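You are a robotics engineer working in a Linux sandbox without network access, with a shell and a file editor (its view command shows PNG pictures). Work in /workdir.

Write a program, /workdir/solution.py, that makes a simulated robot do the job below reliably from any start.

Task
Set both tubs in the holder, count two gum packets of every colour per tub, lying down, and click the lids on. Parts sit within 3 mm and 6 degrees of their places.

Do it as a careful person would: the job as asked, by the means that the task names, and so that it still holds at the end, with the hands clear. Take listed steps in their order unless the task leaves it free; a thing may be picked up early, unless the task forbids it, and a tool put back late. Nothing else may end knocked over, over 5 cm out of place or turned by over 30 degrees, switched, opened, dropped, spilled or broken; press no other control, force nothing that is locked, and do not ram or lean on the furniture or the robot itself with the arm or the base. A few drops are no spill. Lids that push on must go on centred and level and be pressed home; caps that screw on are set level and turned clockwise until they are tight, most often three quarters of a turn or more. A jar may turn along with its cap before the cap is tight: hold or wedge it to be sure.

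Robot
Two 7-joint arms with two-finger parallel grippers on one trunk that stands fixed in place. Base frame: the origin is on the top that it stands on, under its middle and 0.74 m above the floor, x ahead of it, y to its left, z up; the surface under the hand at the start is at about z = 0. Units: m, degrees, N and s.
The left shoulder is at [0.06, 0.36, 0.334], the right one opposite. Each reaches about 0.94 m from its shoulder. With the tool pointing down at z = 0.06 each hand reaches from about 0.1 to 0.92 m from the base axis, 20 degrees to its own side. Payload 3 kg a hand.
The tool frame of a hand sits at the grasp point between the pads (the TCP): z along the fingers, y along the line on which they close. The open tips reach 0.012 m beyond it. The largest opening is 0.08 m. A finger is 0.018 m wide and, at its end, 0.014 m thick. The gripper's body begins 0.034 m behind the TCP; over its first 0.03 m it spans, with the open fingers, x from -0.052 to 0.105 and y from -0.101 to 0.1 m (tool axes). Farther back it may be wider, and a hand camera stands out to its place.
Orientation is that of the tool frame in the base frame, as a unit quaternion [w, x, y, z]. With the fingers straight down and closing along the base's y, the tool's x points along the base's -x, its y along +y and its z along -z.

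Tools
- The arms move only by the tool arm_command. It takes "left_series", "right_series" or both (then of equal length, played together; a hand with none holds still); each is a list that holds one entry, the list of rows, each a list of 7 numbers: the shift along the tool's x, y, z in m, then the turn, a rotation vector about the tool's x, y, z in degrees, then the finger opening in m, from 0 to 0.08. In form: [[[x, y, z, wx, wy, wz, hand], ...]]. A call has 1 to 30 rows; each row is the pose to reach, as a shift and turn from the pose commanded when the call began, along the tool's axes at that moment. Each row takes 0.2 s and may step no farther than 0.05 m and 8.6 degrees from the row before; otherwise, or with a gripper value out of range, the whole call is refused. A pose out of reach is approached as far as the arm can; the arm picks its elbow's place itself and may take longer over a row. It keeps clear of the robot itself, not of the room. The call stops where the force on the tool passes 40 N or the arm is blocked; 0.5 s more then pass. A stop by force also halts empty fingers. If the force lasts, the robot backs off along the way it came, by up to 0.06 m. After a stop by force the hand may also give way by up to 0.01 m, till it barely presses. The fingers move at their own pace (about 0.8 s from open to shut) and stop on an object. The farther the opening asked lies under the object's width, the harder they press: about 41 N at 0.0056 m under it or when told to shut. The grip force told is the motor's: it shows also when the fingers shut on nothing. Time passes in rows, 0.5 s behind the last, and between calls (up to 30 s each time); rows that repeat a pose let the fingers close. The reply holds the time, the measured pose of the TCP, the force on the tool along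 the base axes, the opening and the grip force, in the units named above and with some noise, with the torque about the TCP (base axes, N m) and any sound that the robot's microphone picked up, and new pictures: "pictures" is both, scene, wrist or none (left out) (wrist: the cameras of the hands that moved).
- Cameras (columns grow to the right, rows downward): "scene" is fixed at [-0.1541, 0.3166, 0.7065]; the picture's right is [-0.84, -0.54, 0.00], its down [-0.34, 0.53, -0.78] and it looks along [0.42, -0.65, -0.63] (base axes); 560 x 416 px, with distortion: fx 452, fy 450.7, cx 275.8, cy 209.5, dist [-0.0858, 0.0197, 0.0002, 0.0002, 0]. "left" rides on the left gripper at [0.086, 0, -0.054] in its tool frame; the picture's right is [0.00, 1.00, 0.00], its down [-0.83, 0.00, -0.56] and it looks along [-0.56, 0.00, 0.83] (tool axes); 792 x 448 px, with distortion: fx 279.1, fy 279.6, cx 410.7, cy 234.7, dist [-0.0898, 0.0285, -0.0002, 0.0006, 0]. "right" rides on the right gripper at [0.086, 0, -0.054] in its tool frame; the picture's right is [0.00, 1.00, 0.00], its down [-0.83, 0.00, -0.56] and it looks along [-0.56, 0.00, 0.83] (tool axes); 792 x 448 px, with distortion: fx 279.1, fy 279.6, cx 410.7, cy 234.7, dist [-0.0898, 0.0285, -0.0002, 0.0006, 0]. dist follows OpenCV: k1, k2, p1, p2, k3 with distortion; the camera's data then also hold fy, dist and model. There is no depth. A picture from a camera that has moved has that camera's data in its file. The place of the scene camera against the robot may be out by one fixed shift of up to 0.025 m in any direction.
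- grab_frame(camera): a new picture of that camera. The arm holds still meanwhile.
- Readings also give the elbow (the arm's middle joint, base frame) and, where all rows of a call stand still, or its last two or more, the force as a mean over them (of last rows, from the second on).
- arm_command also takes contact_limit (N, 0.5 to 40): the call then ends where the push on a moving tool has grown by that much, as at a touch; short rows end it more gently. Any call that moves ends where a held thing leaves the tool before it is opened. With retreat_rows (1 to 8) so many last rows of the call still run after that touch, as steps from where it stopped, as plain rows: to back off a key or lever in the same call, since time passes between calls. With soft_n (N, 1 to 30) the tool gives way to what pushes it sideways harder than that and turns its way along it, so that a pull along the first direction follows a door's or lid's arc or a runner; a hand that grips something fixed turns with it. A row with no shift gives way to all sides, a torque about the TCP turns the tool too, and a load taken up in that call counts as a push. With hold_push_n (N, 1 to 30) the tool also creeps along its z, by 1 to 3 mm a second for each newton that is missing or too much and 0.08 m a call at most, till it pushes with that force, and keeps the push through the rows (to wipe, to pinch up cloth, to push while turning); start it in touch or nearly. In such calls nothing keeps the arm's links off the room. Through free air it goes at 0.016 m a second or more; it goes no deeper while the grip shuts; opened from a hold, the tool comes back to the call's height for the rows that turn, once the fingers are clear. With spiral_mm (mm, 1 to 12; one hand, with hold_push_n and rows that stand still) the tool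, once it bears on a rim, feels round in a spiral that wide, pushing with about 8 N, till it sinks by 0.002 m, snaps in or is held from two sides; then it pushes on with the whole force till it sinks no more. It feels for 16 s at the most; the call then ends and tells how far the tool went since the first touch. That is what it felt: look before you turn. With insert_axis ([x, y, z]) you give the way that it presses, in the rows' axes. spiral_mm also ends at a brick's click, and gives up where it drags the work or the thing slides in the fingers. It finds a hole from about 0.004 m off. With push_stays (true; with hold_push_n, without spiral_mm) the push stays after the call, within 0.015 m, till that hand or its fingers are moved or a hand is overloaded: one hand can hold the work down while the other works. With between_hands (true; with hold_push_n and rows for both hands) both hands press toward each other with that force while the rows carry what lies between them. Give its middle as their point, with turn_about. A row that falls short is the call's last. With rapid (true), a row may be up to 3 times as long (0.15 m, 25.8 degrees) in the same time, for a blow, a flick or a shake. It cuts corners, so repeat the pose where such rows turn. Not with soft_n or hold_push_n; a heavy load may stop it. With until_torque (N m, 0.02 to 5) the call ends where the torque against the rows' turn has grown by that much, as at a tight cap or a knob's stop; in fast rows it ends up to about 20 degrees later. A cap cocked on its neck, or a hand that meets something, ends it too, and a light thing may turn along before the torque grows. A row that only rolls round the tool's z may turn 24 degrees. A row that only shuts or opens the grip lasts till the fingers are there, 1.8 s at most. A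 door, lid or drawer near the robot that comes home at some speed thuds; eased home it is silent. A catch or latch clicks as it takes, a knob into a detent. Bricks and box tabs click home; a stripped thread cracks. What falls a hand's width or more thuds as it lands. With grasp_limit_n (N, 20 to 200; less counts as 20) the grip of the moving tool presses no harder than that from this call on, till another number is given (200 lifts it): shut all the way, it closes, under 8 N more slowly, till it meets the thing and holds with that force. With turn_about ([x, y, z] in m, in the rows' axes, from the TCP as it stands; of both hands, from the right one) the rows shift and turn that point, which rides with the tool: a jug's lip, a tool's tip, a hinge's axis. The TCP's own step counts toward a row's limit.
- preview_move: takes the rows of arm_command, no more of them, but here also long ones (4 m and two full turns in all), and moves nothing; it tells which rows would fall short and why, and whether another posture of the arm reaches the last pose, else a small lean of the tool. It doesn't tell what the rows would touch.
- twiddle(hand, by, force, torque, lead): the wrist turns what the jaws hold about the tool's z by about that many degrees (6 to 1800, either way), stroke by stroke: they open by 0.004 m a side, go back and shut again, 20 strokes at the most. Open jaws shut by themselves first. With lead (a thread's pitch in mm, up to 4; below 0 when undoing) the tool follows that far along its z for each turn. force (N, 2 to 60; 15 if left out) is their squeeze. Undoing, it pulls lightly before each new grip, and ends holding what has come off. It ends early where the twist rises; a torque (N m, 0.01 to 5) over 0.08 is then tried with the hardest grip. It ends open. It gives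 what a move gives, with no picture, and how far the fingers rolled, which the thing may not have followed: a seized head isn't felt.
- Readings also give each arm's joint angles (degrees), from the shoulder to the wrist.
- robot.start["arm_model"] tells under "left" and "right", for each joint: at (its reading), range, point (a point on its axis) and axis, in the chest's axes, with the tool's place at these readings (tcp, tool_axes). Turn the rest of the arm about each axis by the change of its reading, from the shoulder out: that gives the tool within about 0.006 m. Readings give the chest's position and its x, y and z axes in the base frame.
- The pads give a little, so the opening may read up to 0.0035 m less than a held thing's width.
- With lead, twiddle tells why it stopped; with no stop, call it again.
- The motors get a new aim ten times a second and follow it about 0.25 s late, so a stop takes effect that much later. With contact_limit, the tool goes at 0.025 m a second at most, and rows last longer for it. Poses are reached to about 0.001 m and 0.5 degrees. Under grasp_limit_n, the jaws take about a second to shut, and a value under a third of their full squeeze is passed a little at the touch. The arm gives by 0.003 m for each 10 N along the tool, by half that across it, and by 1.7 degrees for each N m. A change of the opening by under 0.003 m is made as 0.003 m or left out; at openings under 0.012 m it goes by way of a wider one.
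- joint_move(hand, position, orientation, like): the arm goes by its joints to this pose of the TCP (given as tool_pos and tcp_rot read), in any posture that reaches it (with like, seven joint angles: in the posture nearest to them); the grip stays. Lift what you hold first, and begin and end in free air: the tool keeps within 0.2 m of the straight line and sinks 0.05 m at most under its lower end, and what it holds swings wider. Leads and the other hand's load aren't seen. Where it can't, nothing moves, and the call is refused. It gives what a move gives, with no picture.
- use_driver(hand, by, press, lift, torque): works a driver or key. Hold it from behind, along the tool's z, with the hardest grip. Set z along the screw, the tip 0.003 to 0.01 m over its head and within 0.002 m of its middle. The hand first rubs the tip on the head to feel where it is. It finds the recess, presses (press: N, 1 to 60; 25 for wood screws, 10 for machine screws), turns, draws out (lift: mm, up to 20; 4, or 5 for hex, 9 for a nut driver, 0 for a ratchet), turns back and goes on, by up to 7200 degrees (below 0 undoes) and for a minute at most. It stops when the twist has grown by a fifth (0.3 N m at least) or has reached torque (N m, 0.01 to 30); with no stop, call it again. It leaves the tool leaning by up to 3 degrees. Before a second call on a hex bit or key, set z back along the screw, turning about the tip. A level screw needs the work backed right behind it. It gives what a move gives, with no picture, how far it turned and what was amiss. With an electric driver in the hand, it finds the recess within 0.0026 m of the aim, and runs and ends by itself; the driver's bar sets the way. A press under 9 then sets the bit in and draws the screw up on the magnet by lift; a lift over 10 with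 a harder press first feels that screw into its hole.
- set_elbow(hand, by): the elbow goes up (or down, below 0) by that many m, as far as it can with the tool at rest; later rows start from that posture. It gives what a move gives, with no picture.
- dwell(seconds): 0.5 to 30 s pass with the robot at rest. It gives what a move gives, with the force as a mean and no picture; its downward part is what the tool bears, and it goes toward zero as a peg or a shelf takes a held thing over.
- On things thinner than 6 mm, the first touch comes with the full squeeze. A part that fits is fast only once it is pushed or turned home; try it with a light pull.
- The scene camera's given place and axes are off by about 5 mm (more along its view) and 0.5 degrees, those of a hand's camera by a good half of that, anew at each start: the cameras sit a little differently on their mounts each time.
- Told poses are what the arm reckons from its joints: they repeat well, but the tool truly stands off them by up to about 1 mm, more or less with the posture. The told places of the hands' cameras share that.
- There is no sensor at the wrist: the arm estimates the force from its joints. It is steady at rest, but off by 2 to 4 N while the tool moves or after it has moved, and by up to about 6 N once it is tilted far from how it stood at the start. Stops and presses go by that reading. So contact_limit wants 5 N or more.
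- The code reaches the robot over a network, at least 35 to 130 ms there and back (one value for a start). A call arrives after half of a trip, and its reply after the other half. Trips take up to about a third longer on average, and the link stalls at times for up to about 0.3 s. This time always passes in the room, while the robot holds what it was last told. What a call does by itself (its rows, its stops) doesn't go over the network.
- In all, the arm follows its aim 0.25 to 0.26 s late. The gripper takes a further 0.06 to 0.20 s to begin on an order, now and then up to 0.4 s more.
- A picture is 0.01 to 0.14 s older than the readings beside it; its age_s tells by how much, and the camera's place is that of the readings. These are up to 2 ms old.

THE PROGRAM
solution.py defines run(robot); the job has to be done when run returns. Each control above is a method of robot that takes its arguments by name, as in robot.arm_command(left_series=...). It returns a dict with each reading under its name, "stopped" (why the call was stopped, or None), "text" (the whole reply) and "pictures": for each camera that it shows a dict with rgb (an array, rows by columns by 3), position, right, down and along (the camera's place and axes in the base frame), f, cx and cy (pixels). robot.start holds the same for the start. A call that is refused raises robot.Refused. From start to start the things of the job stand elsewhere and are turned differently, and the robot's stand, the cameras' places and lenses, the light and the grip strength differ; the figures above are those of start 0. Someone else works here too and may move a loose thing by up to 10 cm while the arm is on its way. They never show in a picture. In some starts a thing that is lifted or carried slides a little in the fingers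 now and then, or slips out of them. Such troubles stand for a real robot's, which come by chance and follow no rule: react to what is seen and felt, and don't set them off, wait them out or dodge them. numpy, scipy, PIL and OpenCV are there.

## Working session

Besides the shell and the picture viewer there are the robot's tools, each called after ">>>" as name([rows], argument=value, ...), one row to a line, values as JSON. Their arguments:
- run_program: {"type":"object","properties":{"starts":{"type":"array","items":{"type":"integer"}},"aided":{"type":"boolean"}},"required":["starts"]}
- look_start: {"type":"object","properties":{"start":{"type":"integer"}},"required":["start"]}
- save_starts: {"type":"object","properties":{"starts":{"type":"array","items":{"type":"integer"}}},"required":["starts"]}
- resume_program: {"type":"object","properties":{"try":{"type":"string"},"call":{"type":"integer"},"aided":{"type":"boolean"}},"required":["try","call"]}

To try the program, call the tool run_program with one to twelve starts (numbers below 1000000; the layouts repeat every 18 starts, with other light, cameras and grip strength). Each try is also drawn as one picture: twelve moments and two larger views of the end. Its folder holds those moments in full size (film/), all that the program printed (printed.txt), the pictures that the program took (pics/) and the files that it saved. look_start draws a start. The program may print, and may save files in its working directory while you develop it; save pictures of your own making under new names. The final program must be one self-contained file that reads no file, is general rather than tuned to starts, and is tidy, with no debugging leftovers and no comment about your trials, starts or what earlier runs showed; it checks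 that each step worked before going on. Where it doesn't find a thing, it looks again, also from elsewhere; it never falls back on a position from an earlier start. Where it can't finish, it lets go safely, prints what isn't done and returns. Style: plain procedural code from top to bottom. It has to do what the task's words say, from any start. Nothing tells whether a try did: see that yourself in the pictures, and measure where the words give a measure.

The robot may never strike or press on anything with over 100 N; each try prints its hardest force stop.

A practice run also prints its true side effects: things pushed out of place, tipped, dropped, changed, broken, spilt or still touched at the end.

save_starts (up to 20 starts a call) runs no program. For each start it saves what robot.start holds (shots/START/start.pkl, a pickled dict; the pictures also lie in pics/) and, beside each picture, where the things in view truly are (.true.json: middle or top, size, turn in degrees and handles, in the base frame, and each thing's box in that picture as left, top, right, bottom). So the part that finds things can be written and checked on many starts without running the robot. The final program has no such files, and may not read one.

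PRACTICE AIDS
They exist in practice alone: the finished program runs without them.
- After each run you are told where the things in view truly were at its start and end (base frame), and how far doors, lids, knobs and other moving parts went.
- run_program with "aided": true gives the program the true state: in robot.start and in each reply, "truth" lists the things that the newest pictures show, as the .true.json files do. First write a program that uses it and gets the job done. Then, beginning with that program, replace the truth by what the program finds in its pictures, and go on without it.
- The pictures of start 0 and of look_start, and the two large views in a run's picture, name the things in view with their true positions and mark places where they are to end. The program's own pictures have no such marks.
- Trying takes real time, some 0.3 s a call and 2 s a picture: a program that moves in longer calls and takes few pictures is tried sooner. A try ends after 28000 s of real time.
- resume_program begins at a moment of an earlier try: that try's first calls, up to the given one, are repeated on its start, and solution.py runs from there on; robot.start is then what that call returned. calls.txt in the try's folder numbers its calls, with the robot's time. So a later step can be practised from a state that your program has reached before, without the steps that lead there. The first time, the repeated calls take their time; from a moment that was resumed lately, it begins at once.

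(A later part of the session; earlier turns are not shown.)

```bash
cd /workdir; ls; ls dev; cat dev/head.py dev/geo.py dev/kin1.py
```

```text
dev
pics
runs
shots
solution.py
start0
v
exp1.py
exp2.py
exp3.py
exp4.py
exp_base.py
geo.py
head.py
kin.py
kin1.py
lay.py
ld.py
mkq.py
mont.py
plan.py
see.py
see0.py
t1.py
t2.py
t3.py
t4.py
t5.py
t6.py
t7.py
t_col.py
t_col2.py
t_dims.py
t_dims2.py
t_dims3.py
t_kin.py
t_pad.py
t_pad2.py
u.py
import cv2
import numpy as np
from numpy.linalg import inv, norm
from scipy.optimize import least_squares
from scipy.spatial.transform import Rotation


# ---------------------------------------------------------------- poses and shapes

def frame(axis="z", degrees=0.0, shift=(0, 0, 0)):
    angle = np.radians(np.asarray(degrees, float))
    pose = np.zeros(angle.shape + (4, 4)) + np.eye(4)
    i, j = {"x": (1, 2), "y": (2, 0), "z": (0, 1)}[axis]
    pose[..., i, i] = pose[..., j, j] = np.cos(angle)
    pose[..., j, i] = np.sin(angle)
    pose[..., i, j] = -np.sin(angle)
    pose[..., :3, 3] = shift
    return pose


def moved(x=0.0, y=0.0, z=0.0):
    return frame(shift=(x, y, z))


def down(z, turn=0.0, pitch=0.0, roll=0.0, x=0.0, y=0.0):
    """A tool pose with the fingers pointing down, or leaning from there by pitch and roll."""
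    return frame("z", turn, (x, y, z)) @ frame("y", 180 + pitch) @ frame("x", roll)


def apply(pose, points):
    return np.asarray(points) @ pose[:3, :3].T + pose[:3, 3]


def nudge(change):
    """A change of pose, given as a shift in mm and a rotation vector in degrees."""
    pose = moved(*np.asarray(change[:3]) / 1000)
    pose[:3, :3] = cv2.Rodrigues(np.radians(np.asarray(change[3:], float)))[0]
    return pose


def difference(start, end):
    """The nudge that leads from one pose to the other."""
    change = inv(start) @ end
    return np.r_[change[:3, 3] * 1000, Rotation.from_matrix(change[:3, :3]).as_rotvec(degrees=True)]


def between(start, end, count):
    return [start @ nudge(difference(start, end) * k / count) for k in range(1, count + 1)]


def apart(a, b):
    return float(np.linalg.norm((a - b)[:2, 3]))


def turned_like(pose, other):
    """All the things look the same after half a turn: the one of the two poses that is nearer to the other."""
    return pose if pose[:3, 0] @ other[:3, 0] >= 0 else pose @ frame("z", 180)


def block(length, width, low, high, corner=0.0):
    turn = np.radians((0, 30, 60, 90) if corner else (0,))
    arc = np.c_[length / 2 - corner + corner * np.cos(turn), width / 2 - corner + corner * np.sin(turn)]
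    return np.array([(x * i, y * j, z) for x, y in arc for i in (1, -1) for j in (1, -1) for z in {low, high}])


def corners(box):
    pose, half = box
    return apply(pose, block(2 * half[0], 2 * half[1], -half[2], half[2]))


# ---------------------------------------------------------------- the robot's build

HANDS = ("right", "left")
OTHER = {"left": "right", "right": "left"}
ARM_FOOT = {"left": np.array([0.06, 0.36, 0.001]), "right": np.array([0.06, -0.36, 0.001])}
LINK_A = (0, 0, 0, 0.0825, -0.0825, 0, 0.088)
LINK_D = (0.333, 0, 0.316, 0, 0.384, 0, 0)
LINK_TWIST = (0, -90, 90, 90, -90, 90, 90)
WRIST_TO_TCP = 0.207
JOINT_SIGN = {"left": np.array([-1, 1, -1, -1, -1, -1, -1]), "right": np.array([1, 1, 1, -1, 1, -1, 1])}
JOINT_ZERO = {"left": np.array([0, 0, 0, 0, 0, 180, -45]), "right": np.array([0, 0, 0, 0, 0, 180, 45])}
JOINT_LOW = np.array([-164, -99, -164, 6, -164, -33, -209])
JOINT_HIGH = np.array([164, 99, 164, 174, 164, 179, 119])
PARKED = np.array([-80.0, -17, 0, 138, 0, 59, -60])

# Balls that cover the robot: (link,) middle, radius. Those of the feet include the room that the robot keeps from them.
ARM_BALLS = np.array([
    (1, 0, -0.06, 0, 0.065), (1, 0, -0.02, -0.07, 0.06), (1, 0, 0, -0.12, 0.06), (1, 0, 0, -0.16, 0.06),
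    (2, 0, 0, 0.06, 0.065), (2, 0, -0.07, 0.03, 0.06), (2, 0, -0.15, 0, 0.06),
    (3, 0, 0, -0.08, 0.06), (3, 0.04, 0.03, -0.03, 0.06), (3, 0.0825, 0.055, 0, 0.06),
    (4, 0, 0, 0.055, 0.06), (4, -0.04, 0.04, 0.03, 0.06), (4, -0.0825, 0.09, 0, 0.06),
    (5, 0, 0, -0.23, 0.06), (5, 0, 0.04, -0.17, 0.05), (5, 0, 0.07, -0.11, 0.04), (5, 0, 0.08, -0.055, 0.045), (5, 0, 0.075, 0, 0.055),
    (6, 0, 0, 0, 0.055), (6, 0.045, 0, 0, 0.05), (6, 0.088, 0.035, 0, 0.05), (6, 0.088, -0.02, 0, 0.05), (7, 0, 0, 0.075, 0.047),
    (8, 0, -0.07, -0.09, 0.03), (8, 0, 0, -0.09, 0.03), (8, 0, 0.07, -0.09, 0.03), (8, 0.087, 0, -0.056, 0.02)])
UPPER_ARM, FOREARM = slice(0, 7), slice(15, None)
HAND_BALLS = np.array([(x, y, -0.046, 0.012) for x in (-0.011, 0.011) for y in np.linspace(-0.09, 0.09, 15)]
                      + [(0, y, z, 0.033) for z in (-0.075, -0.115) for y in np.linspace(-0.07, 0.07, 6)]
                      + [(0.087, 0, -0.056, 0.022), (0.066, 0, -0.08, 0.016), (0.046, 0, -0.1, 0.016)])
FINGER_BALLS = np.array([(x, y, z, r) for x in (-0.003, 0.003) for y, z, r in ((0.007, 0.005, 0.007), (0.009, -0.008, 0.009), (0.013, -0.023, 0.012))])
FOOT_BALLS = np.array([(foot[0] + x, foot[1], z, r) for foot in ARM_FOOT.values() for x, z, r in (
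    (0.002, 0.01, 0.104), (0.002, 0.04, 0.104), (0.002, 0.07, 0.097), (0.002, 0.1, 0.097), (0.002, 0.13, 0.079),
    (0, 0.16, 0.056), (0, 0.19, 0.056), (0, 0.22, 0.056), (-0.07, 0.05, 0.09))])
MAST_BOXES = [(moved(0, 0.003, 0.06), np.array([0.045, 0.045, 0.06])), (moved(-0.01, 0.003, 0.13), np.array([0.088, 0.028, 0.022])),
              (frame("y", -11.7, (-0.088, 0.01, 0.55)), np.array([0.025, 0.025, 0.45]))]
FOOT_BOXES = [(moved(foot[0] + x, foot[1], z), half) for foot in ARM_FOOT.values()
              for x, z, half in ((-0.04, 0.02, (0.113, 0.09, 0.02)), (0, 0.17, (0.06, 0.06, 0.17)))]
OPEN_PAD = np.array([(x, y, z) for x in (-9.45, 9.45) for y in (41, 48.93) for z in (-4.85, 9.1)]) / 1000
FINGER_PROFILE = ((0, 0.0105), (0.011, 0.0105), (0.027, -0.036), (0.002, -0.036), (0, -0.006))


# ---------------------------------------------------------------- the things of the job
# A thing's frame lies under its middle, with x along its length.

ROW = ("green", "green", "orange", "orange", "purple", "purple", "white", "white")
POCKETS = (moved(0.052, 0, 0.008), moved(-0.052, 0, 0.008))
SLOTS = [frame("z", 90, (x, y, 0.0085)) for x in (-0.069, -0.023, 0.023, 0.069) for y in (-0.039, 0.039)]
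TUB_FLOOR = 0.004
LID_ON_TUB = moved(z=0.0585)
CARD_FACE = np.array([(x, y, z) for x, z in ((-0.06, 0.001), (0.087, 0.266)) for y in (0.21, -0.21)])
CARD_FOOT = np.r_[CARD_FACE[:2], CARD_FACE[:2] + (0.196, 0, 0)]
PACKET = np.r_[block(0.046, 0.0006, 0, 0.021), block(0.026, 0.004, 0, 0.021), block(0.026, 0.0076, 0.004, 0.017)]
CLUTTER_HEIGHT = 0.16
WORK_AREA = (-0.04, 0.72, -0.95, 0.9)

# look, levels, quantile, window, band: how a thing shows on a chart of the table. outlines: its shapes, each with the
# step in colour from outside to inside. least: how well it has to fit.
MODELS = {
    "card": {"size": (0.12, 0.42, 0.266), "look": "card", "levels": (0.005,), "quantile": 0.3, "band": 0.04, "least": 0.42,
             "sides": 3, "yaws": np.arange(-12, 12.1, 2), "reaches": (14, 8, 4, 2), "outlines": [(CARD_FACE, (-6, -6, 3))]},
    "rack": {"size": (0.188, 0.146, 0.014), "look": "wood", "levels": (0.01,), "quantile": 0.5, "band": 0.04, "least": 0.45,
             "outlines": [(np.r_[block(0.188, 0.146, 0, 0.008), block(0.188, 0.128, 0, 0.014)], (10, 10, 0))]},
    "holder": {"size": (0.212, 0.086, 0.02), "look": "wood", "levels": (0.012,), "quantile": 0.5, "band": 0.03, "least": 0.45,
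               "outlines": [(block(0.212, 0.086, 0, 0.02), (10, 10, 0))]},
    "lid": {"size": (0.078, 0.058, 0.016), "look": "red", "levels": (0.014,), "quantile": 0.5, "band": 0.009, "least": 0.48,
            "outlines": [(block(0.078, 0.058, 0.0075, 0.0155, 0.005), (2, 0, 0)), (block(0.06, 0.04, 0.016, 0.016), (-2, 0, 0))]},
    "tub": {"size": (0.078, 0.058, 0.066), "look": "clear", "levels": (0.005, 0.06), "quantile": 0.35, "window": 0.25, "band": 0.025,
            "least": 0.25, "outlines": [(block(0.078, 0.058, 0, 0.066, 0.004), (-15, -15, 0))]},
    "clutter": {"size": (0.03, 0.03), "look": "odd", "levels": (0.02,), "quantile": 0.3, "window": 0.4},
    **{colour: {"size": (0.046, 0.008, 0.021), "look": colour, "levels": (0.004, 0.017), "quantile": 0.3, "band": 0.004, "least": 0.35,
                "outlines": [(PACKET, edge)]}
       for colour, edge in (("green", (-2, 0, 0)), ("orange", (0, 2, 0)), ("purple", (0, -2.5, 0)), ("white", (-4, -6, 0)))},
}
ON_TABLE = (30, 30, 0, 0, 0, 20)
HOVER = 0.14
READY = 0.034

# What the program has found out so far.
ARMS = {}
MOUNT = {}
TABLE_TONE = {}
THINGS = []
FIXED = []


# ---------------------------------------------------------------- the arms' joints

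def link_step(k, angle):
    return frame("x", LINK_TWIST[k], (LINK_A[k], 0, 0)) @ frame("z", angle, (0, 0, LINK_D[k]))


def flange_to_tool(hand):
    return frame("z", 180 - JOINT_ZERO[hand][6], (0, 0, WRIST_TO_TCP))


def link_frames(hand, joints):
    angles = np.atleast_2d(joints) * JOINT_SIGN[hand] + JOINT_ZERO[hand]
    frames = [np.broadcast_to(moved(*ARM_FOOT[hand]), (len(angles), 4, 4))]
    for k in range(7):
        frames.append(frames[-1] @ link_step(k, angles[:, k]))
    frames.append(frames[-1] @ flange_to_tool(hand))
    return frames


def postures(hand, tool, rolls=None):
    """All joint angles that give this tool pose, for a sweep of the last joint."""
    rolls = np.arange(-204.0, 115, 3) if rolls is None else np.atleast_1d(rolls)
    q7 = np.repeat(rolls, 2) * JOINT_SIGN[hand][6] + JOINT_ZERO[hand][6]
    wrist = tool @ np.linalg.inv(flange_to_tool(hand)) @ np.linalg.inv(link_step(6, q7))
    back = ARM_FOOT[hand] + (0, 0, LINK_D[0]) - wrist[:, :3, 3]
    back = np.einsum("nji,nj->ni", wrist[:, :3, :3], back)
    upper, fore, offset = LINK_D[2], LINK_D[4], LINK_A[3]
    a, b = np.hypot(upper, offset), np.hypot(fore, offset)
    with np.errstate(invalid="ignore"):
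        inner = np.arccos((a * a + b * b - (back ** 2).sum(1)) / (2 * a * b))
        q4 = inner - np.pi - np.arctan2(offset, upper) - np.arctan2(offset, fore)
        along = -fore - upper * np.cos(q4) + offset * np.sin(q4)
        across = offset - offset * np.cos(q4) - upper * np.sin(q4)
        spread = np.arccos(along / np.hypot(back[:, 0], back[:, 1]))
    q6 = np.arctan2(back[:, 0], back[:, 1]) + spread * np.tile([1, -1], len(rolls))
    q5 = np.arctan2(back[:, 2] * across, (back[:, 0] * np.cos(q6) - back[:, 1] * np.sin(q6)) * across)
    ok = np.isfinite(q5)
    q4, q5, q6 = np.degrees([q4[ok], q5[ok], q6[ok]])
    R = wrist[ok, :3, :3] @ (link_step(3, q4) @ link_step(4, q5) @ link_step(5, q6))[:, :3, :3].transpose(0, 2, 1)
    found = []
    for s in (1, -1):
        q1, q2, q3 = np.degrees([np.arctan2(s * R[:, 1, 2], s * R[:, 0, 2]), s * np.arccos(np.clip(R[:, 2, 2], -1, 1)),
                                 np.arctan2(s * R[:, 2, 1], -s * R[:, 2, 0])])
        found.append(np.stack([q1, q2, q3, q4, q5, q6, q7[ok]], 1))
    joints = (np.concatenate(found) - JOINT_ZERO[hand]) * JOINT_SIGN[hand]
    middle = (JOINT_LOW + JOINT_HIGH) / 2
    joints = (joints - middle + 180) % 360 - 180 + middle
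    return joints[((joints > JOINT_LOW) & (joints < JOINT_HIGH)).all(1)]
```

```bash
cd /workdir; cat dev/see.py
```

```text
# ---------------------------------------------------------------- pictures

def make_view(hand, picture, tool, opening):
    """A picture as log colours (red/green, green/blue, lightness), with its camera."""
    eye = moved(*picture["position"])
    eye[:3, :3] = Rotation.from_matrix(np.array([picture[k] for k in ("right", "down", "along")]).T).as_matrix()
    light = np.log(cv2.GaussianBlur(picture["rgb"].astype(np.float32), (0, 0), 0.8) + 4)
    tone = np.dstack([light[..., 0] - light[..., 1], light[..., 1] - light[..., 2], light.mean(2)])
    return {"hand": hand, "eye": eye, "tool": tool, "opening": opening, "tone": tone, "dist": picture["dist"],
            "focus": np.array([picture["f"], picture["fy"]]), "middle": np.array([picture["cx"], picture["cy"]])}


def eye_of(view):
    return view["eye"] @ MOUNT[view["hand"]]


def bearings(view, points):
    local = apply(inv(eye_of(view)), points)
    return (local[..., :2] / np.maximum(local[..., 2:], 1e-3)).clip(-9, 9)


def pixels(view, points):
    x, y = np.moveaxis(bearings(view, points), -1, 0)
    k1, k2, p1, p2, k3 = view["dist"]
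    r = x * x + y * y
    gain = 1 + r * (k1 + r * (k2 + r * k3))
    bent = np.stack([x * gain + 2 * p1 * x * y + p2 * (r + 2 * x * x), y * gain + p1 * (r + 2 * y * y) + 2 * p2 * x * y], -1)
    return (bent * view["focus"] + view["middle"]).clip(-9999, 9999)


def tones(view, at):
    """Colours at these pixels, relative to the bare table; NaN where the picture shows nothing."""
    flat = at.reshape(-1, at.shape[-2], 2).astype(np.float32)
    if flat.size == 0:
        return np.zeros(at.shape[:-1] + (3,))
    found = cv2.remap(view["tone"], flat[..., 0], flat[..., 1], cv2.INTER_LINEAR, borderValue=(np.nan,) * 3)
    return found.reshape(at.shape[:-1] + (3,)) - TABLE_TONE[view["hand"]]


def without(view, solids, grow=3):
    """The view with these convex solids (each given by its corners) blanked out."""
    hidden = np.zeros(view["tone"].shape[:2], np.uint8)
    for points in solids:
        edges = points[:, None, None] + (points - points[:, None])[:, :, None] * np.linspace(0, 0.5, 4)[:, None]
        hull = cv2.convexHull(pixels(view, edges.reshape(-1, 3)).astype(np.int32))
        cv2.fillConvexPoly(hidden, hull, 1)
    hidden = cv2.dilate(hidden, np.ones((2 * grow + 1,) * 2, np.uint8))
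    return {**view, "tone": np.where(hidden[..., None] > 0, np.float32("nan"), view["tone"])}


def without_hand(view):
    half = view["opening"] / 2
    finger = np.array([(x, half + y, z) for x in (-0.0105, 0.0105) for y, z in FINGER_PROFILE])
    view = without(view, [apply(view["tool"], finger * (1, side, 1)) for side in (1, -1)], 2)
    view["tone"][int(pixels(view, apply(view["tool"], (0.02, 0, -0.034)))[1]) - 12:] = np.nan
    return view


# ---------------------------------------------------------------- outlines

def match_outline(view, pose, shape, cue, reach):
    """Looks for the edge of a convex shape in the picture, within reach pixels of where the pose puts it."""
    flat = bearings(view, apply(pose, shape))
    hull = cv2.convexHull(flat.astype(np.float32), returnPoints=False)[:, 0]
    points, along = [], []
    for i, j in zip(hull, np.roll(hull, -1)):
        count = int(min(norm(flat[j] - flat[i]) * view["focus"][0] / 3, 60))
        points += [shape[i] + (shape[j] - shape[i]) * k / (count + 1) for k in range(1, count + 1)]
        along += [(shape[j] - shape[i]) * 1e-3] * count
    points, along = np.reshape(points, (-1, 3)), np.reshape(along, (-1, 3))
    at = pixels(view, apply(pose, points))
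    ahead = pixels(view, apply(pose, points + along)) - at
    ahead /= norm(ahead, axis=1, keepdims=True) + 1e-12
    inward = np.c_[-ahead[:, 1], ahead[:, 0]]
    steps = np.arange(-reach - 2, reach + 2.1, 0.5)
    profile = sum(tones(view, (at + side * ahead)[:, None] + steps[:, None] * inward[:, None]) for side in (-1.5, 0, 1.5)) @ cue / 3
    rise = profile[:, 6:] - profile[:, :-6]
    seen = np.isfinite(rise).all(1)
    points, at, inward, rise = points[seen], at[seen], inward[seen], rise[seen]
    steps = steps[3:-3]
    peak = np.argmax((rise * (1 - 0.3 * (steps / reach) ** 2))[:, 1:-1], 1) + 1
    before, top, after = (rise[np.arange(len(peak)), peak + k] for k in (-1, 0, 1))
    offset = steps[peak] + 0.25 * ((after - before) / np.maximum(2 * top - before - after, 1e-6)).clip(-1, 1)
    return {"view": view, "points": points, "inward": inward, "target": at + offset[:, None] * inward, "weight": top.clip(0, 1)}


def misses(match, pose):
    return ((pixels(match["view"], apply(pose, match["points"])) - match["target"]) * match["inward"]).sum(1)


def fit_outline(views, pose, outlines, freedom=ON_TABLE, reaches=(8, 4, 2)):
    """Moves the pose till its outlines lie on the pictures' edges; also gives the share of them that does."""
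    free = np.flatnonzero(freedom)
    spread = np.array(freedom, float)[free]
    change = np.zeros(len(free))

    def posed(change):
        return pose @ nudge(np.eye(6)[:, free] @ change)

    for reach in reaches:
        matches = [match_outline(view, posed(change), shape, np.array(cue), reach) for view in views for shape, cue in outlines]
        matches = [match for match in matches if len(match["points"])]
        if sum(len(match["points"]) for match in matches) < 12:
            return pose, 0.0
        change = least_squares(lambda c: np.concatenate([misses(m, posed(c)) * m["weight"] for m in matches] + [c / spread]),
                               change, loss="cauchy", f_scale=max(reach / 4, 0.5), xtol=1e-3, ftol=1e-4).x
    good = [m["weight"] * (abs(misses(m, posed(change))) < 1.2) for m in matches]
    return posed(change), float(np.concatenate(good).mean())


def calibrate(hand, views):
    """Finds how the camera sits on its mount from the open finger pads, and the table's colour in it."""
    views = [view for view in views if view["hand"] == hand]
    change = np.zeros(6)
    TABLE_TONE[hand] = np.zeros(3)

    def errors(change):
        MOUNT[hand] = nudge(change)
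        return np.concatenate([misses(m, m["view"]["tool"]) * m["weight"] * (abs(m["points"][:, 1]) > 0.042) for m in matches]
                              + [change / (2.5, 2.5, 2.5, 0.03, 0.03, 0.1)])

    for reach in (16, 8, 4, 2):
        MOUNT[hand] = nudge(change)
        matches = [match_outline(view, view["tool"], OPEN_PAD * (1, side, 1), np.array([0, 0, -2.5]), reach) for view in views for side in (1, -1)]
        change = least_squares(errors, change, loss="soft_l1").x
    MOUNT[hand] = nudge(change)
    top = grid(np.arange(0.12, 0.45, 0.01), np.arange(-0.45, 0.6, 0.01))
    TABLE_TONE[hand] = np.nanmedian([tones(view, pixels(view, top)) for view in views], axis=(0, 1, 2))


# ---------------------------------------------------------------- searching the table

def grid(xs, ys, z=0.0):
    return np.stack(np.meshgrid(xs, ys, [z], indexing="ij"), -1)[:, :, 0]


def likeness(tone, look):
    """0 to 1: how much a colour, taken relative to the table, is that of a kind of thing."""
    red, yellow, light = np.moveaxis(tone, -1, 0)
    value = {
        "wood": lambda: 4 * abs(red) + 4 * yellow.clip(0) + 2 * (-yellow - 0.15).clip(0),
        "clear": lambda: np.minimum(np.minimum(-11 * (red + yellow), 4 + 15 * np.minimum(red, yellow)), 3 + 4 * light),
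        "card": lambda: np.maximum(-7 * (red + yellow), 6 * abs(red) - 0.3),
        "red": lambda: np.minimum(2 * red - 0.5, 2 - 3 * abs(yellow)),
        "green": lambda: -2.5 * red - 0.4,
        "orange": lambda: 2.5 * yellow - 0.7,
        "purple": lambda: np.minimum(-2.5 * yellow - 0.4, 5 * red),
        "white": lambda: np.minimum(np.minimum(-7 * yellow, 1.5 - 5 * abs(red + 0.04)), 1.2 + 3 * light),
        "odd": lambda: np.maximum(np.maximum(5 * red + 2 * yellow.clip(0), -3 * red), -2 * light - 1.0),
    }[look]()
    return value.clip(0, 1)


def against_surround(layer, step, window):
    """Takes the slowly changing colour of the light out of a chart of the table."""
    skip = max(int(window / 9 / step), 1)
    coarse = np.pad(layer[::skip, ::skip], ((4, 4), (4, 4), (0, 0)), constant_values=np.nan)
    around = np.lib.stride_tricks.sliding_window_view(coarse, (9, 9), (0, 1))
    usual = np.nan_to_num(quantile(np.moveaxis(around.reshape(*around.shape[:3], 81), -1, 0), 0.5))
    return layer - cv2.resize(usual.clip((-0.15, -0.2, -0.8), (0.15, 0.2, 0.8)), layer.shape[1::-1])


def quantile(layers, share):
    """That quantile of the layers that hold a value, place by place."""
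    rank = (np.maximum(np.isfinite(layers).sum(0) - 1, 0) * share).astype(int)
    return np.take_along_axis(np.sort(layers, 0), rank[None], 0)[0]


def chart_of(views, model, area):
    """The table from above, showing how much each place looks like the model in the views."""
    step = min(min(model["size"][:2]) / 8, 0.003)
    xs, ys = np.arange(area[0], area[1], step), np.arange(area[2], area[3], step)
    layers = [tones(view, pixels(view, grid(xs, ys, z))) for view in views for z in model["levels"]]
    if "window" in model:
        layers = [against_surround(layer, step, model["window"]) for layer in layers]
    chart = quantile(likeness(np.array(layers), model["look"]), model["quantile"])
    return np.nan_to_num(chart).astype(np.float32), xs, ys, step


def search(views, model, area):
    """Poses at which a rectangle of the model's size and look stands out from the table, the best first."""
    chart, xs, ys, step = chart_of(views, model, area)
    half, band = np.array(model["size"][:2]) / 2, model["band"]
    span = int((np.hypot(*half) + 0.012) / step) + 1
    offsets = grid(*[np.arange(-span, span + 1) * step] * 2)
    yaws, scores = model.get("yaws", np.arange(-90, 90, 7.5)), []
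    for yaw in yaws:
        local = apply(frame("z", -yaw), offsets)[..., :2]
        sides = []
        for axis, sign in ((0, -1), (1, 1), (1, -1), (0, 1))[:model.get("sides", 4)]:
            out = sign * local[..., axis] - half[axis]
            beside = abs(local[..., 1 - axis]) < half[1 - axis]
            inner, outer = beside & (out < 0) & (out > -band), beside & (out > 0.002) & (out < 0.012)
            sides.append(cv2.filter2D(chart, -1, (inner / inner.sum() - outer / outer.sum()).astype(np.float32)))
        scores.append(0.6 * np.mean(sides, 0) + 0.4 * np.min(sides, 0))
    best, turn = np.max(scores, 0), np.argmax(scores, 0)
    found = []
    while len(found) < 6 and best.max() > 0.12:
        i, j = np.unravel_index(best.argmax(), best.shape)
        found.append((frame("z", yaws[turn[i, j]], (xs[i], ys[j], 0)), float(best[i, j])))
        best[np.hypot(*np.meshgrid(xs - xs[i], ys - ys[j], indexing="ij")) < max(half[1], 0.015)] = 0
    return found


def nearest(views, pose, count=3):
    return sorted(views, key=lambda view: norm(view["eye"][:3, 3] - pose[:3, 3]))[:count]


def find(views, kind, area=WORK_AREA):
    """All things of a kind that the views show, the surest first."""
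    model = MODELS[kind]
    found = []
    for guess, score in search(views, model, area):
        pose, support = fit_outline(nearest(views, guess), guess, model["outlines"], reaches=model.get("reaches", (8, 4, 2)))
        found.append({"kind": kind, "pose": pose, "sure": (support + score) / 2})
    kept = []
    for thing in sorted(found, key=lambda thing: -thing["sure"]):
        if thing["sure"] > model["least"] and all(apart(thing["pose"], other["pose"]) > model["size"][1] * 0.8 for other in kept):
            kept.append(thing)
    return kept


def solid(thing):
    """The corners of the room that a thing takes up."""
    if thing["kind"] == "card":
        return apply(thing["pose"], np.r_[CARD_FACE, CARD_FOOT])
    length, width, height = MODELS[thing["kind"]]["size"]
    return apply(thing["pose"], block(length, width, 0, 0.029 if thing["kind"] == "rack" else height))


def clutter(views):
    """Tall boxes round whatever else stands on the table."""
    chart, xs, ys, step = chart_of(views, MODELS["clutter"], (0.1, 0.7, -0.95, 0.9))
    covered = cv2.morphologyEx((chart > 0.5).astype(np.uint8), cv2.MORPH_OPEN, np.ones((5, 5), np.uint8))
    boxes = []
    for contour in cv2.findContours(covered, cv2.RETR_EXTERNAL, cv2.CHAIN_APPROX_SIMPLE)[0]:
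        (x, y), size, yaw = cv2.minAreaRect(np.c_[xs[contour[:, 0, 1]], ys[contour[:, 0, 0]]].astype(np.float32))
        boxes.append((frame("z", yaw, (x, y, CLUTTER_HEIGHT / 2)), np.r_[np.array(size) / 2 + 0.008, CLUTTER_HEIGHT / 2]))
    return boxes


def colour_at(views, pose):
    """The colour of the packet that stands at this pose, or None."""
    points = apply(pose, [(x, 0, z) for x in np.linspace(-0.014, 0.014, 8) for z in (0.013, 0.018)])
    seen = np.concatenate([tones(view, pixels(view, points)) for view in views])
    seen = seen[np.isfinite(seen[:, 0])]
    shares = {colour: likeness(seen, colour).sum() / max(len(seen), 6) for colour in ROW}
    best = max(shares, key=shares.get)
    return best if shares[best] > 0.3 else None
```

```bash
cd /workdir; cat dev/plan.py; cat dev/ld.py dev/t4.py dev/t1.py
```

```text
# ---------------------------------------------------------------- keeping clear

def things_of(*kinds):
    return [thing for thing in THINGS if thing["kind"] in kinds]


def all_but(*ignored):
    return [thing for thing in THINGS if not any(thing is other for other in ignored) and thing["pose"] is not None]


def box_of(thing):
    if thing["kind"] == "card":
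        return thing["pose"] @ frame("y", 29, (CARD_FACE[0, 0], 0, 0)) @ moved(0.073, 0, 0.152), np.array([0.075, 0.212, 0.154])
    size = np.array(MODELS[thing["kind"]]["size"])
    return thing["pose"] @ moved(z=size[2] / 2), size / 2


def obstacles(*ignored):
    return MAST_BOXES + FIXED + [box_of(thing) for thing in all_but(*ignored)]


def box_gaps(middles, radii, boxes):
    """The least distance from each set of balls to the boxes."""
    least = np.ones(len(middles))
    low, high = middles.min((0, 1)), middles.max((0, 1))
    for pose, half in boxes:
        extent = abs(pose[:3, :3]) @ half + np.max(radii) + 0.05
        if (pose[:3, 3] + extent > low).all() and (pose[:3, 3] - extent < high).all():
            beyond = abs((middles - pose[:3, 3]) @ pose[:3, :3]) - half
            distance = np.sqrt((beyond.clip(0) ** 2).sum(-1)) + beyond.max(-1).clip(None, 0)
            least = np.minimum(least, (distance - radii).min(-1))
    return least


def ball_gaps(middles, radii, others, other_radii):
    return (norm(middles[:, :, None] - others[:, None], axis=-1) - radii[:, None] - other_radii).min((1, 2))


def surface(kind):
    """Points all over a thing, in its frame."""
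    length, width, height = MODELS[kind]["size"]
    return np.concatenate([grid(np.linspace(-length, length, 5) / 2, np.linspace(-width, width, 4) / 2, z).reshape(-1, 3) for z in (0, height)])


def tool_room(tools, opening, boxes, load=None):
    """How far the hand, and what it holds, keeps from the room and the arms' feet at each of these poses."""
    tools = np.array(tools)
    balls = np.concatenate([HAND_BALLS] + [(FINGER_BALLS + (0, opening / 2, 0, 0)) * (1, side, 1, 1) for side in (1, -1)])
    wider = np.where(np.arange(len(balls)) < len(HAND_BALLS), 0, 0.022)
    if load:
        points = apply(load["hold"], surface(load["thing"]["kind"]))
        balls, wider = np.r_[balls, np.c_[points, np.zeros(len(points))]], np.r_[wider, np.full(len(points), -0.015)]
    middles, radii = balls[:, :3] @ tools[:, :3, :3].transpose(0, 2, 1) + tools[:, None, :3, 3], balls[:, 3]
    table = (middles[..., 2] - radii)[:, :len(HAND_BALLS)].min(1)
    return np.minimum.reduce([box_gaps(middles, radii, boxes), ball_gaps(middles, radii + wider, FOOT_BALLS[None, :, :3], FOOT_BALLS[:, 3]), table])


def arm_balls(hand, joints):
    frames = link_frames(hand, joints)
    return np.stack([frames[int(link)][:, :3] @ (x, y, z, 1) for link, x, y, z, _ in ARM_BALLS], 1)


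def arm_room(hand, joints, boxes, other_joints=PARKED):
    """How far the links keep from the room and from the robot in each of these postures."""
    middles, radii = arm_balls(hand, joints), ARM_BALLS[:, 4]
    links, outer = slice(UPPER_ARM.stop, -4), slice(UPPER_ARM.stop, None)
    own = ball_gaps(middles[:, FOREARM], radii[FOREARM], middles[:, UPPER_ARM], radii[UPPER_ARM])
    other = ball_gaps(middles[:, outer], radii[outer], arm_balls(OTHER[hand], other_joints), radii)
    room = np.minimum(box_gaps(middles[:, links], radii[links], boxes), (middles[..., 2] - radii)[:, links].min(1))
    return np.minimum.reduce([own - 0.014, other - 0.014, room - 0.01])


def squeeze(room):
    """The cost of having only so much room."""
    return np.where(room < 0.002, np.inf, 6 * (1 - room / 0.016).clip(0) ** 2)


def strain(joints):
    """The cost of a posture: near the joints' ends, or with the elbow swung out."""
    slack = np.minimum(joints - JOINT_LOW, JOINT_HIGH - joints)
    return (((10 - slack).clip(0) / 5) ** 2).sum(-1) + ((joints[..., [0, 2, 4]] / (130, 80, 80)) ** 2).sum(-1)


def next_posture(hand, tool, joints, boxes):
    """The posture that the arm can slide into from these joints on its way to a pose nearby, and its cost."""
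    options = postures(hand, tool, joints[6] + np.arange(-45, 45.1, 1.5))
    options = options[abs(options - joints).max(1) < 50]
    if len(options) == 0:
        return None, np.inf
    costs = strain(options) + squeeze(arm_room(hand, options, boxes))
    best = np.argmin(costs + (((options - joints) / 30) ** 2).sum(1))
    return options[best], costs[best]


def best_posture(hand, tools, boxes):
    """The posture at the first of these poses from which the arm follows them all most easily, and its cost."""
    options = postures(hand, tools[-1])
    options = options[np.argsort(strain(options))[:100]]
    if len(options) == 0:
        return None, np.inf
    costs = strain(options) + squeeze(arm_room(hand, options, boxes))
    for _ in range(3):
        joints, worst = options[np.argmin(costs)], costs.min()
        costs[abs(options - joints).max(1) < 25] = np.inf
        for tool in tools[-2::-1]:
            if np.isfinite(worst):
                joints, cost = next_posture(hand, tool, joints, boxes)
                worst = max(worst, cost)
        if np.isfinite(worst):
            return joints, float(worst)
    return None, np.inf


def plan_route(hand, goal):
    """Postures that lead to the goal's in clear straight moves of the joints, or None."""
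    arm = ARMS[hand]
    start, boxes = arm["joints"], obstacles()

    def along(a, b):
        return np.linspace(a, b, int(abs(b - a).max() / 3) + 3)

    def room(joints):
        tools = link_frames(hand, joints)[-1]
        return np.minimum.reduce([tool_room(tools, max(arm["opening"], 0), boxes, arm["load"]), tools[:, 2, 3] - 0.09,
                                  arm_room(hand, joints, boxes, ARMS[OTHER[hand]]["joints"]), -tools[:, 2, 2] - 0.45])

    def clear(a, b):
        joints = along(a, b)
        ends = [slack - 0.002 + abs(joints - end).max(1) * 0.0003 for end, slack in zip((start, goal), end_rooms)]
        return (room(joints) > np.minimum.reduce(ends + [np.full(len(joints), 0.02)])).all()

    def hops(a, b):
        places = link_frames(hand, along(a, b))[-1][:, :3, 3]
        stray = norm(places - np.linspace(places[0], places[-1], len(places)), axis=1).max()
        if stray < 0.13 and places[:, 2].min() > min(places[0, 2], places[-1, 2]) - 0.03:
            return [b]
        return hops(a, (a + b) / 2) + hops((a + b) / 2, b)

    end_rooms = room(np.array([start, goal]))
    if clear(start, goal):
        return hops(start, goal)
    vias = [np.array([swing, lift, 0, bend, 0, 180 - lift - bend, roll]) for swing in range(-90, 91, 15)
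            for lift, bend in ((-15, 135), (-15, 110), (5, 135)) for roll in (start[6], (start[6] + goal[6]) / 2, goal[6])]
    for joints in (start, (start + goal) / 2, goal):
        tool = link_frames(hand, joints)[-1][0]
        for x, z in ((0, 0.07), (0, 0.16), (0.07, 0.05), (0.12, 0.12), (-0.08, 0.1)):
            raised, cost = next_posture(hand, moved(x, 0, z) @ tool, joints, boxes)
            vias += [raised] if np.isfinite(cost) else []
    vias = sorted((via for via, slack in zip(vias, room(np.array(vias))) if slack > 0.02), key=lambda via: norm(via - start) + norm(via - goal))
    outward, inward = [], []
    for via in vias:
        leaves, arrives = clear(start, via), clear(via, goal)
        if leaves and arrives:
            return hops(start, via) + hops(via, goal)
        outward += [via] * bool(leaves)
        inward += [via] * bool(arrives)
    for a, b in sorted(((a, b) for a in outward for b in inward), key=lambda ab: norm(ab[0] - start) + norm(ab[0] - ab[1]) + norm(ab[1] - goal))[:150]:
        if clear(a, b):
            return hops(start, a) + hops(a, b) + hops(b, goal)
    return None


# ---------------------------------------------------------------- choosing grips

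def grip(penalty, opening, width, z, turn, pitch=0, roll=0, x=0.0, y=0.0):
    """tool: the hand's pose in the thing's frame. hold: the thing's pose in the hand, once the pads have squared it."""
    return {"penalty": penalty, "opening": opening, "width": width, "tool": down(z, turn, pitch, roll, x, y),
            "hold": inv(down(z, turn, pitch, 0, x, y)), "name": (opening, turn, pitch, roll, x, y)}


def plain_grips(kind):
    """Grips with which a thing can go straight to its place."""
    if kind in ROW:
        return [grip(abs(pitch) / 4 + abs(roll) / 6, 0.028, 0.008, 0.0265, turn, pitch, roll)
                for turn in (0, 180) for pitch in (0, 8, -8) for roll in (0, 6, -6, 11, -11)]
    z, pitches = {"tub": (0.052, (0, 10, -10, 20, -20)), "lid": (0.016, (0, 10, -10))}[kind]
    return [grip(abs(pitch) / 8 + abs(x) * 100 + (opening < 0.08), opening, 0.058, z, turn, pitch, 0, x)
            for turn in (0, 180) for pitch in pitches for x in (0, 0.01, -0.01) for opening in (0.08, 0.07)]


def awkward_grips(kind):
    """Grips that serve only to move a thing to where it is easier to get at. A lid is slid under the fingertips."""
    leans = (0, 15, -15, 28, -28, 40, -40)
    if kind in ROW:
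        return ([grip(abs(pitch) / 20 + abs(roll) / 8 + abs(x) * 50, 0.028, 0.008, 0.0225, turn, pitch, roll, x)
                 for turn in (0, 180) for pitch in leans for roll in (0, 11, -11) for x in (0, 0.015, -0.015)]
                + [grip(2 + abs(pitch) / 20, 0.064, 0.046, 0.0225, turn, pitch) for turn in (90, 270) for pitch in leans])
    if kind == "tub":
        return ([grip(abs(pitch) / 20 + abs(x) * 50, 0.074, 0.058, 0.054, turn, pitch, 0, x)
                 for turn in (0, 180) for pitch in leans for x in (0, 0.02, -0.02)]
                + [grip(2 + abs(pitch) / 20, 0.026, 0.003, 0.057, turn + flip, pitch, 0, side * x, side * y)
                   for turn, x, y in ((0, 0, 0.0275), (90, 0.0375, 0)) for flip in (0, 180) for side in (1, -1) for pitch in leans[:5]])
    return [grip(abs(pitch) / 20 + abs(x) * 60, 0.02, 0, 0.028 + abs(pitch) * 1e-4, turn, pitch, 0, x)
            for turn in range(0, 360, 20) for pitch in leans[:3] for x in (0, 0.015, -0.015)]


def approaches(tool):
    """Ways down to a pose, as (penalty, [hover, ready, pose]): from straight above, or from the side away from a foot."""
    foot = min(ARM_FOOT.values(), key=lambda foot: norm(tool[:2, 3] - foot[:2]))
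    away = (tool[:2, 3] - foot[:2]) / norm(tool[:2, 3] - foot[:2])
    return [(shift * 20, [moved(*away * shift, HOVER - tool[2, 3]) @ tool, moved(z=READY) @ tool, tool])
            for shift in ((0, 0.04, 0.08) if norm(tool[:2, 3] - foot[:2]) < 0.3 else (0,))]


def filled_in(stops):
    return [stops[0]] + [pose for a, b in zip(stops, stops[1:]) for pose in between(a, b, 3)]


def plan_pick(thing, grips, limit, onward=lambda hand, grip: 0.0):
    """The easiest way to take the thing, counting the cost of what is to follow; None if all cost more than the limit."""
    boxes, options = obstacles(thing), []
    for grip in grips:
        for penalty, stops in approaches(thing["pose"] @ grip["tool"]):
            cost = grip["penalty"] + penalty + squeeze(tool_room(filled_in(stops), grip["opening"], boxes).min())
            options += [(cost + (norm(ARMS[hand]["joints"] - PARKED) < 10), hand, grip, stops, (hand, grip["name"], penalty)) for hand in HANDS]
    best = None
    for cost, hand, grip, stops, name in sorted(options, key=lambda option: option[0]):
        if cost < limit and name not in thing.get("failed", ()):
            joints, effort = best_posture(hand, stops, boxes)
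            if cost + effort < limit:
                cost += effort + onward(hand, grip)
                if cost < limit:
                    limit, best = cost, {"hand": hand, "grip": grip, "stops": stops, "joints": joints, "name": name, "cost": cost}
    return best


def plan_put(hand, hold, opening, goal, boxes):
    """The easier of the two ways round to bring a held thing down on the goal, with its cost."""
    ways = []
    for turn in (0, 180):
        tool = goal @ frame("z", turn) @ inv(hold)
        stops = [moved(z=max(HOVER + 0.01 - tool[2, 3], 0.04)) @ tool, tool]
        cost = squeeze(tool_room(filled_in(stops), opening, boxes).min())
        joints, effort = best_posture(hand, stops, boxes) if np.isfinite(cost) else (None, np.inf)
        ways.append({"turn": turn, "joints": joints, "stops": stops, "cost": float(cost + effort)})
    return sorted(ways, key=lambda way: way["cost"])
import sys,warnings,time,os; sys.path.insert(0,'/workdir/dev')
from u import load,proj,ray,ortho,survey,truth,shots,show,mont,pickle,glob,json
for f in ('head','geo','kin1','see','plan','job'):
    if os.path.exists(f'/workdir/dev/{f}.py'): exec(compile(open(f'/workdir/dev/{f}.py').read(),f'/workdir/dev/{f}.py','exec'))
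np.set_printoptions(precision=3,suppress=True,linewidth=170)
def sviews(i):
    out=[]
    for h,p,pos,q,j in pickle.load(open(glob.glob(f'/workdir/runs/00[45]_start{i}/log.pkl')[0],'rb')):
        T=moved(*pos); T[:3,:3]=Rotation.from_quat([*q[1:],q[0]]).as_matrix(); v=make_view(h,p,T,0.08); v['rgb']=p['rgb']; out.append(v)
    for h in HANDS: calibrate(h,out)
    return [without_hand(v) for v in out]
def xyy(T): return '(%.4f %.4f %5.1f)'%(T[0,3],T[1,3],np.degrees(np.arctan2(T[1,0],T[0,0]))%180)
def pic(v):
    im=v['rgb'][:,:,::-1].copy(); im[np.isnan(v['tone'][...,0])]//=2; return im
def draw(im,v,T,shape,col=(0,255,0),s=1):
    P=apply(T,shape); h=cv2.convexHull(bearings(v,P).astype(np.float32),returnPoints=False)[:,0]
    Q=np.concatenate([np.linspace(P[i],P[j],10) for i,j in zip(h,np.roll(h,-1))])
    cv2.polylines(im,[(((pixels(v,Q)+.5)*s-.5)*8).astype(np.int32)],True,col,1,cv2.LINE_AA,3)
exec(open('/workdir/dev/ld.py').read())
def sw(w): return w and '%s %.1f %s %s'%(w['hand'][0],w['cost'],w['name'][1],w['name'][2])
def check(t,goal,ign,op):
    cache={}
    def onward(h,g):
        k=(h,g['hold'].round(4).tobytes())
        if k not in cache: cache[k]=plan_put(h,g['hold'],op,goal,obstacles(t,*ign))[0]['cost']
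        return cache[k]
    t0=time.time(); w=plan_pick(t,plain_grips(t['kind']),30,onward)
    if w is None or w['cost']>9: print('   ',t['kind'],xyy(t['pose']),sw(w),'| awk',sw(plan_pick(t,awkward_grips(t['kind']),30)),'%.1fs'%(time.time()-t0))
for i in map(int,sys.argv[1:]):
    things,cl=pickle.load(open(f'v/w{i}.pkl','rb')); THINGS[:]=things
    wall=max(solid(t)[:,0].max() for t in things if t['kind']=='card')
    FIXED[:]=cl+[(moved(wall+0.1,0,0.5),np.array([0.1,2,1]))]
    for h in HANDS: ARMS[h]={'joints':PARKED+20}
    K=things_of; H=K('holder')[0]; H['pose']=turned_like(H['pose'],frame('z',90))
    for r in K('rack'): THINGS+=[{'kind':'green','pose':r['pose']@s} for s in SLOTS]
    print(i,end=' ')
    for p in POCKETS: print([round(plan_put(h,g['hold'],op,H['pose']@p@d,obstacles(H,*K('tub')))[0]['cost'],1) for g,op,d in((plain_grips('tub')[0],.08,np.eye(4)),(plain_grips('green')[0],.012,frame('z',90,(0,0,.013)))) for h in HANDS],end='')
    print()
    for t in K('tub'): check(t,H['pose']@POCKETS[1],[H],.08)
    for t,p in zip(K('tub'),POCKETS): t['pose']=H['pose']@p
    for t in K('green'): check(t,K('tub')[1]['pose']@frame('z',90,(0,0,.013)),[H,*K('tub')],.012)
    THINGS[:]=[t for t in THINGS if t['kind']!='green']
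    for t in K('lid'): check(t,K('tub')[1]['pose']@LID_ON_TUB,[H,*K('tub')],.08)
exec(open('/workdir/dev/ld.py').read())
f0=find
def find(views,kind,*a):
    F=f0(views,kind,*a); n=1 if kind=='holder' else 2
    print(kind,' '.join('%.2f'%f['sure'] for f in F[:n]),'/',' '.join('%.2f'%f['sure'] for f in F[n:n+1]),end='  '); return F
ims=[]
for i in map(int,sys.argv[1:]):
    V=sviews(i); print(i,end=': ')
    things,cl=find_everything(V); pickle.dump((things,cl),open(f'v/w{i}.pkl','wb'))
    for t in truth(i):
        if 'tub' in t['name']:
            T=min([x['pose'] for x in things if x['kind']=='tub'],key=lambda T:np.linalg.norm(T[:2,3]-t['centre'][:2]))
            print('[%.0f %.0f %.0f]'%(*((T[:2,3]-t['centre'][:2])*1000),(np.degrees(np.arctan2(T[1,0],T[0,0]))-t['yaw']+90)%180-90),end='')
    print()
    acc=np.array([ortho(c,0.35,-0.1,0.01,0.45,0.8,0.003,0) for c in survey(i)]).astype(float); acc[acc.sum(-1)==0]=np.nan
    warnings.simplefilter('ignore'); m=np.nan_to_num(np.nanmedian(acc,0)).astype(np.uint8); cv2.putText(m,str(i),(5,20),0,0.7,(0,255,255),2)
    px=lambda P:cv2.convexHull((np.c_[0.7-P[:,1],0.8-P[:,0]]/0.003).astype(np.int32))
    for t in things: cv2.polylines(m,[px(solid(t))],True,(0,255,0),1)
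    for b in cl: cv2.polylines(m,[px(corners(b))],True,(255,0,0),1); cv2.putText(m,'%d'%(b[1][2]*200),tuple(px(corners(b))[0,0].tolist()),0,0.35,(255,255,255),1)
    ims.append(m)
mont(ims,'v/b.png',3)
```

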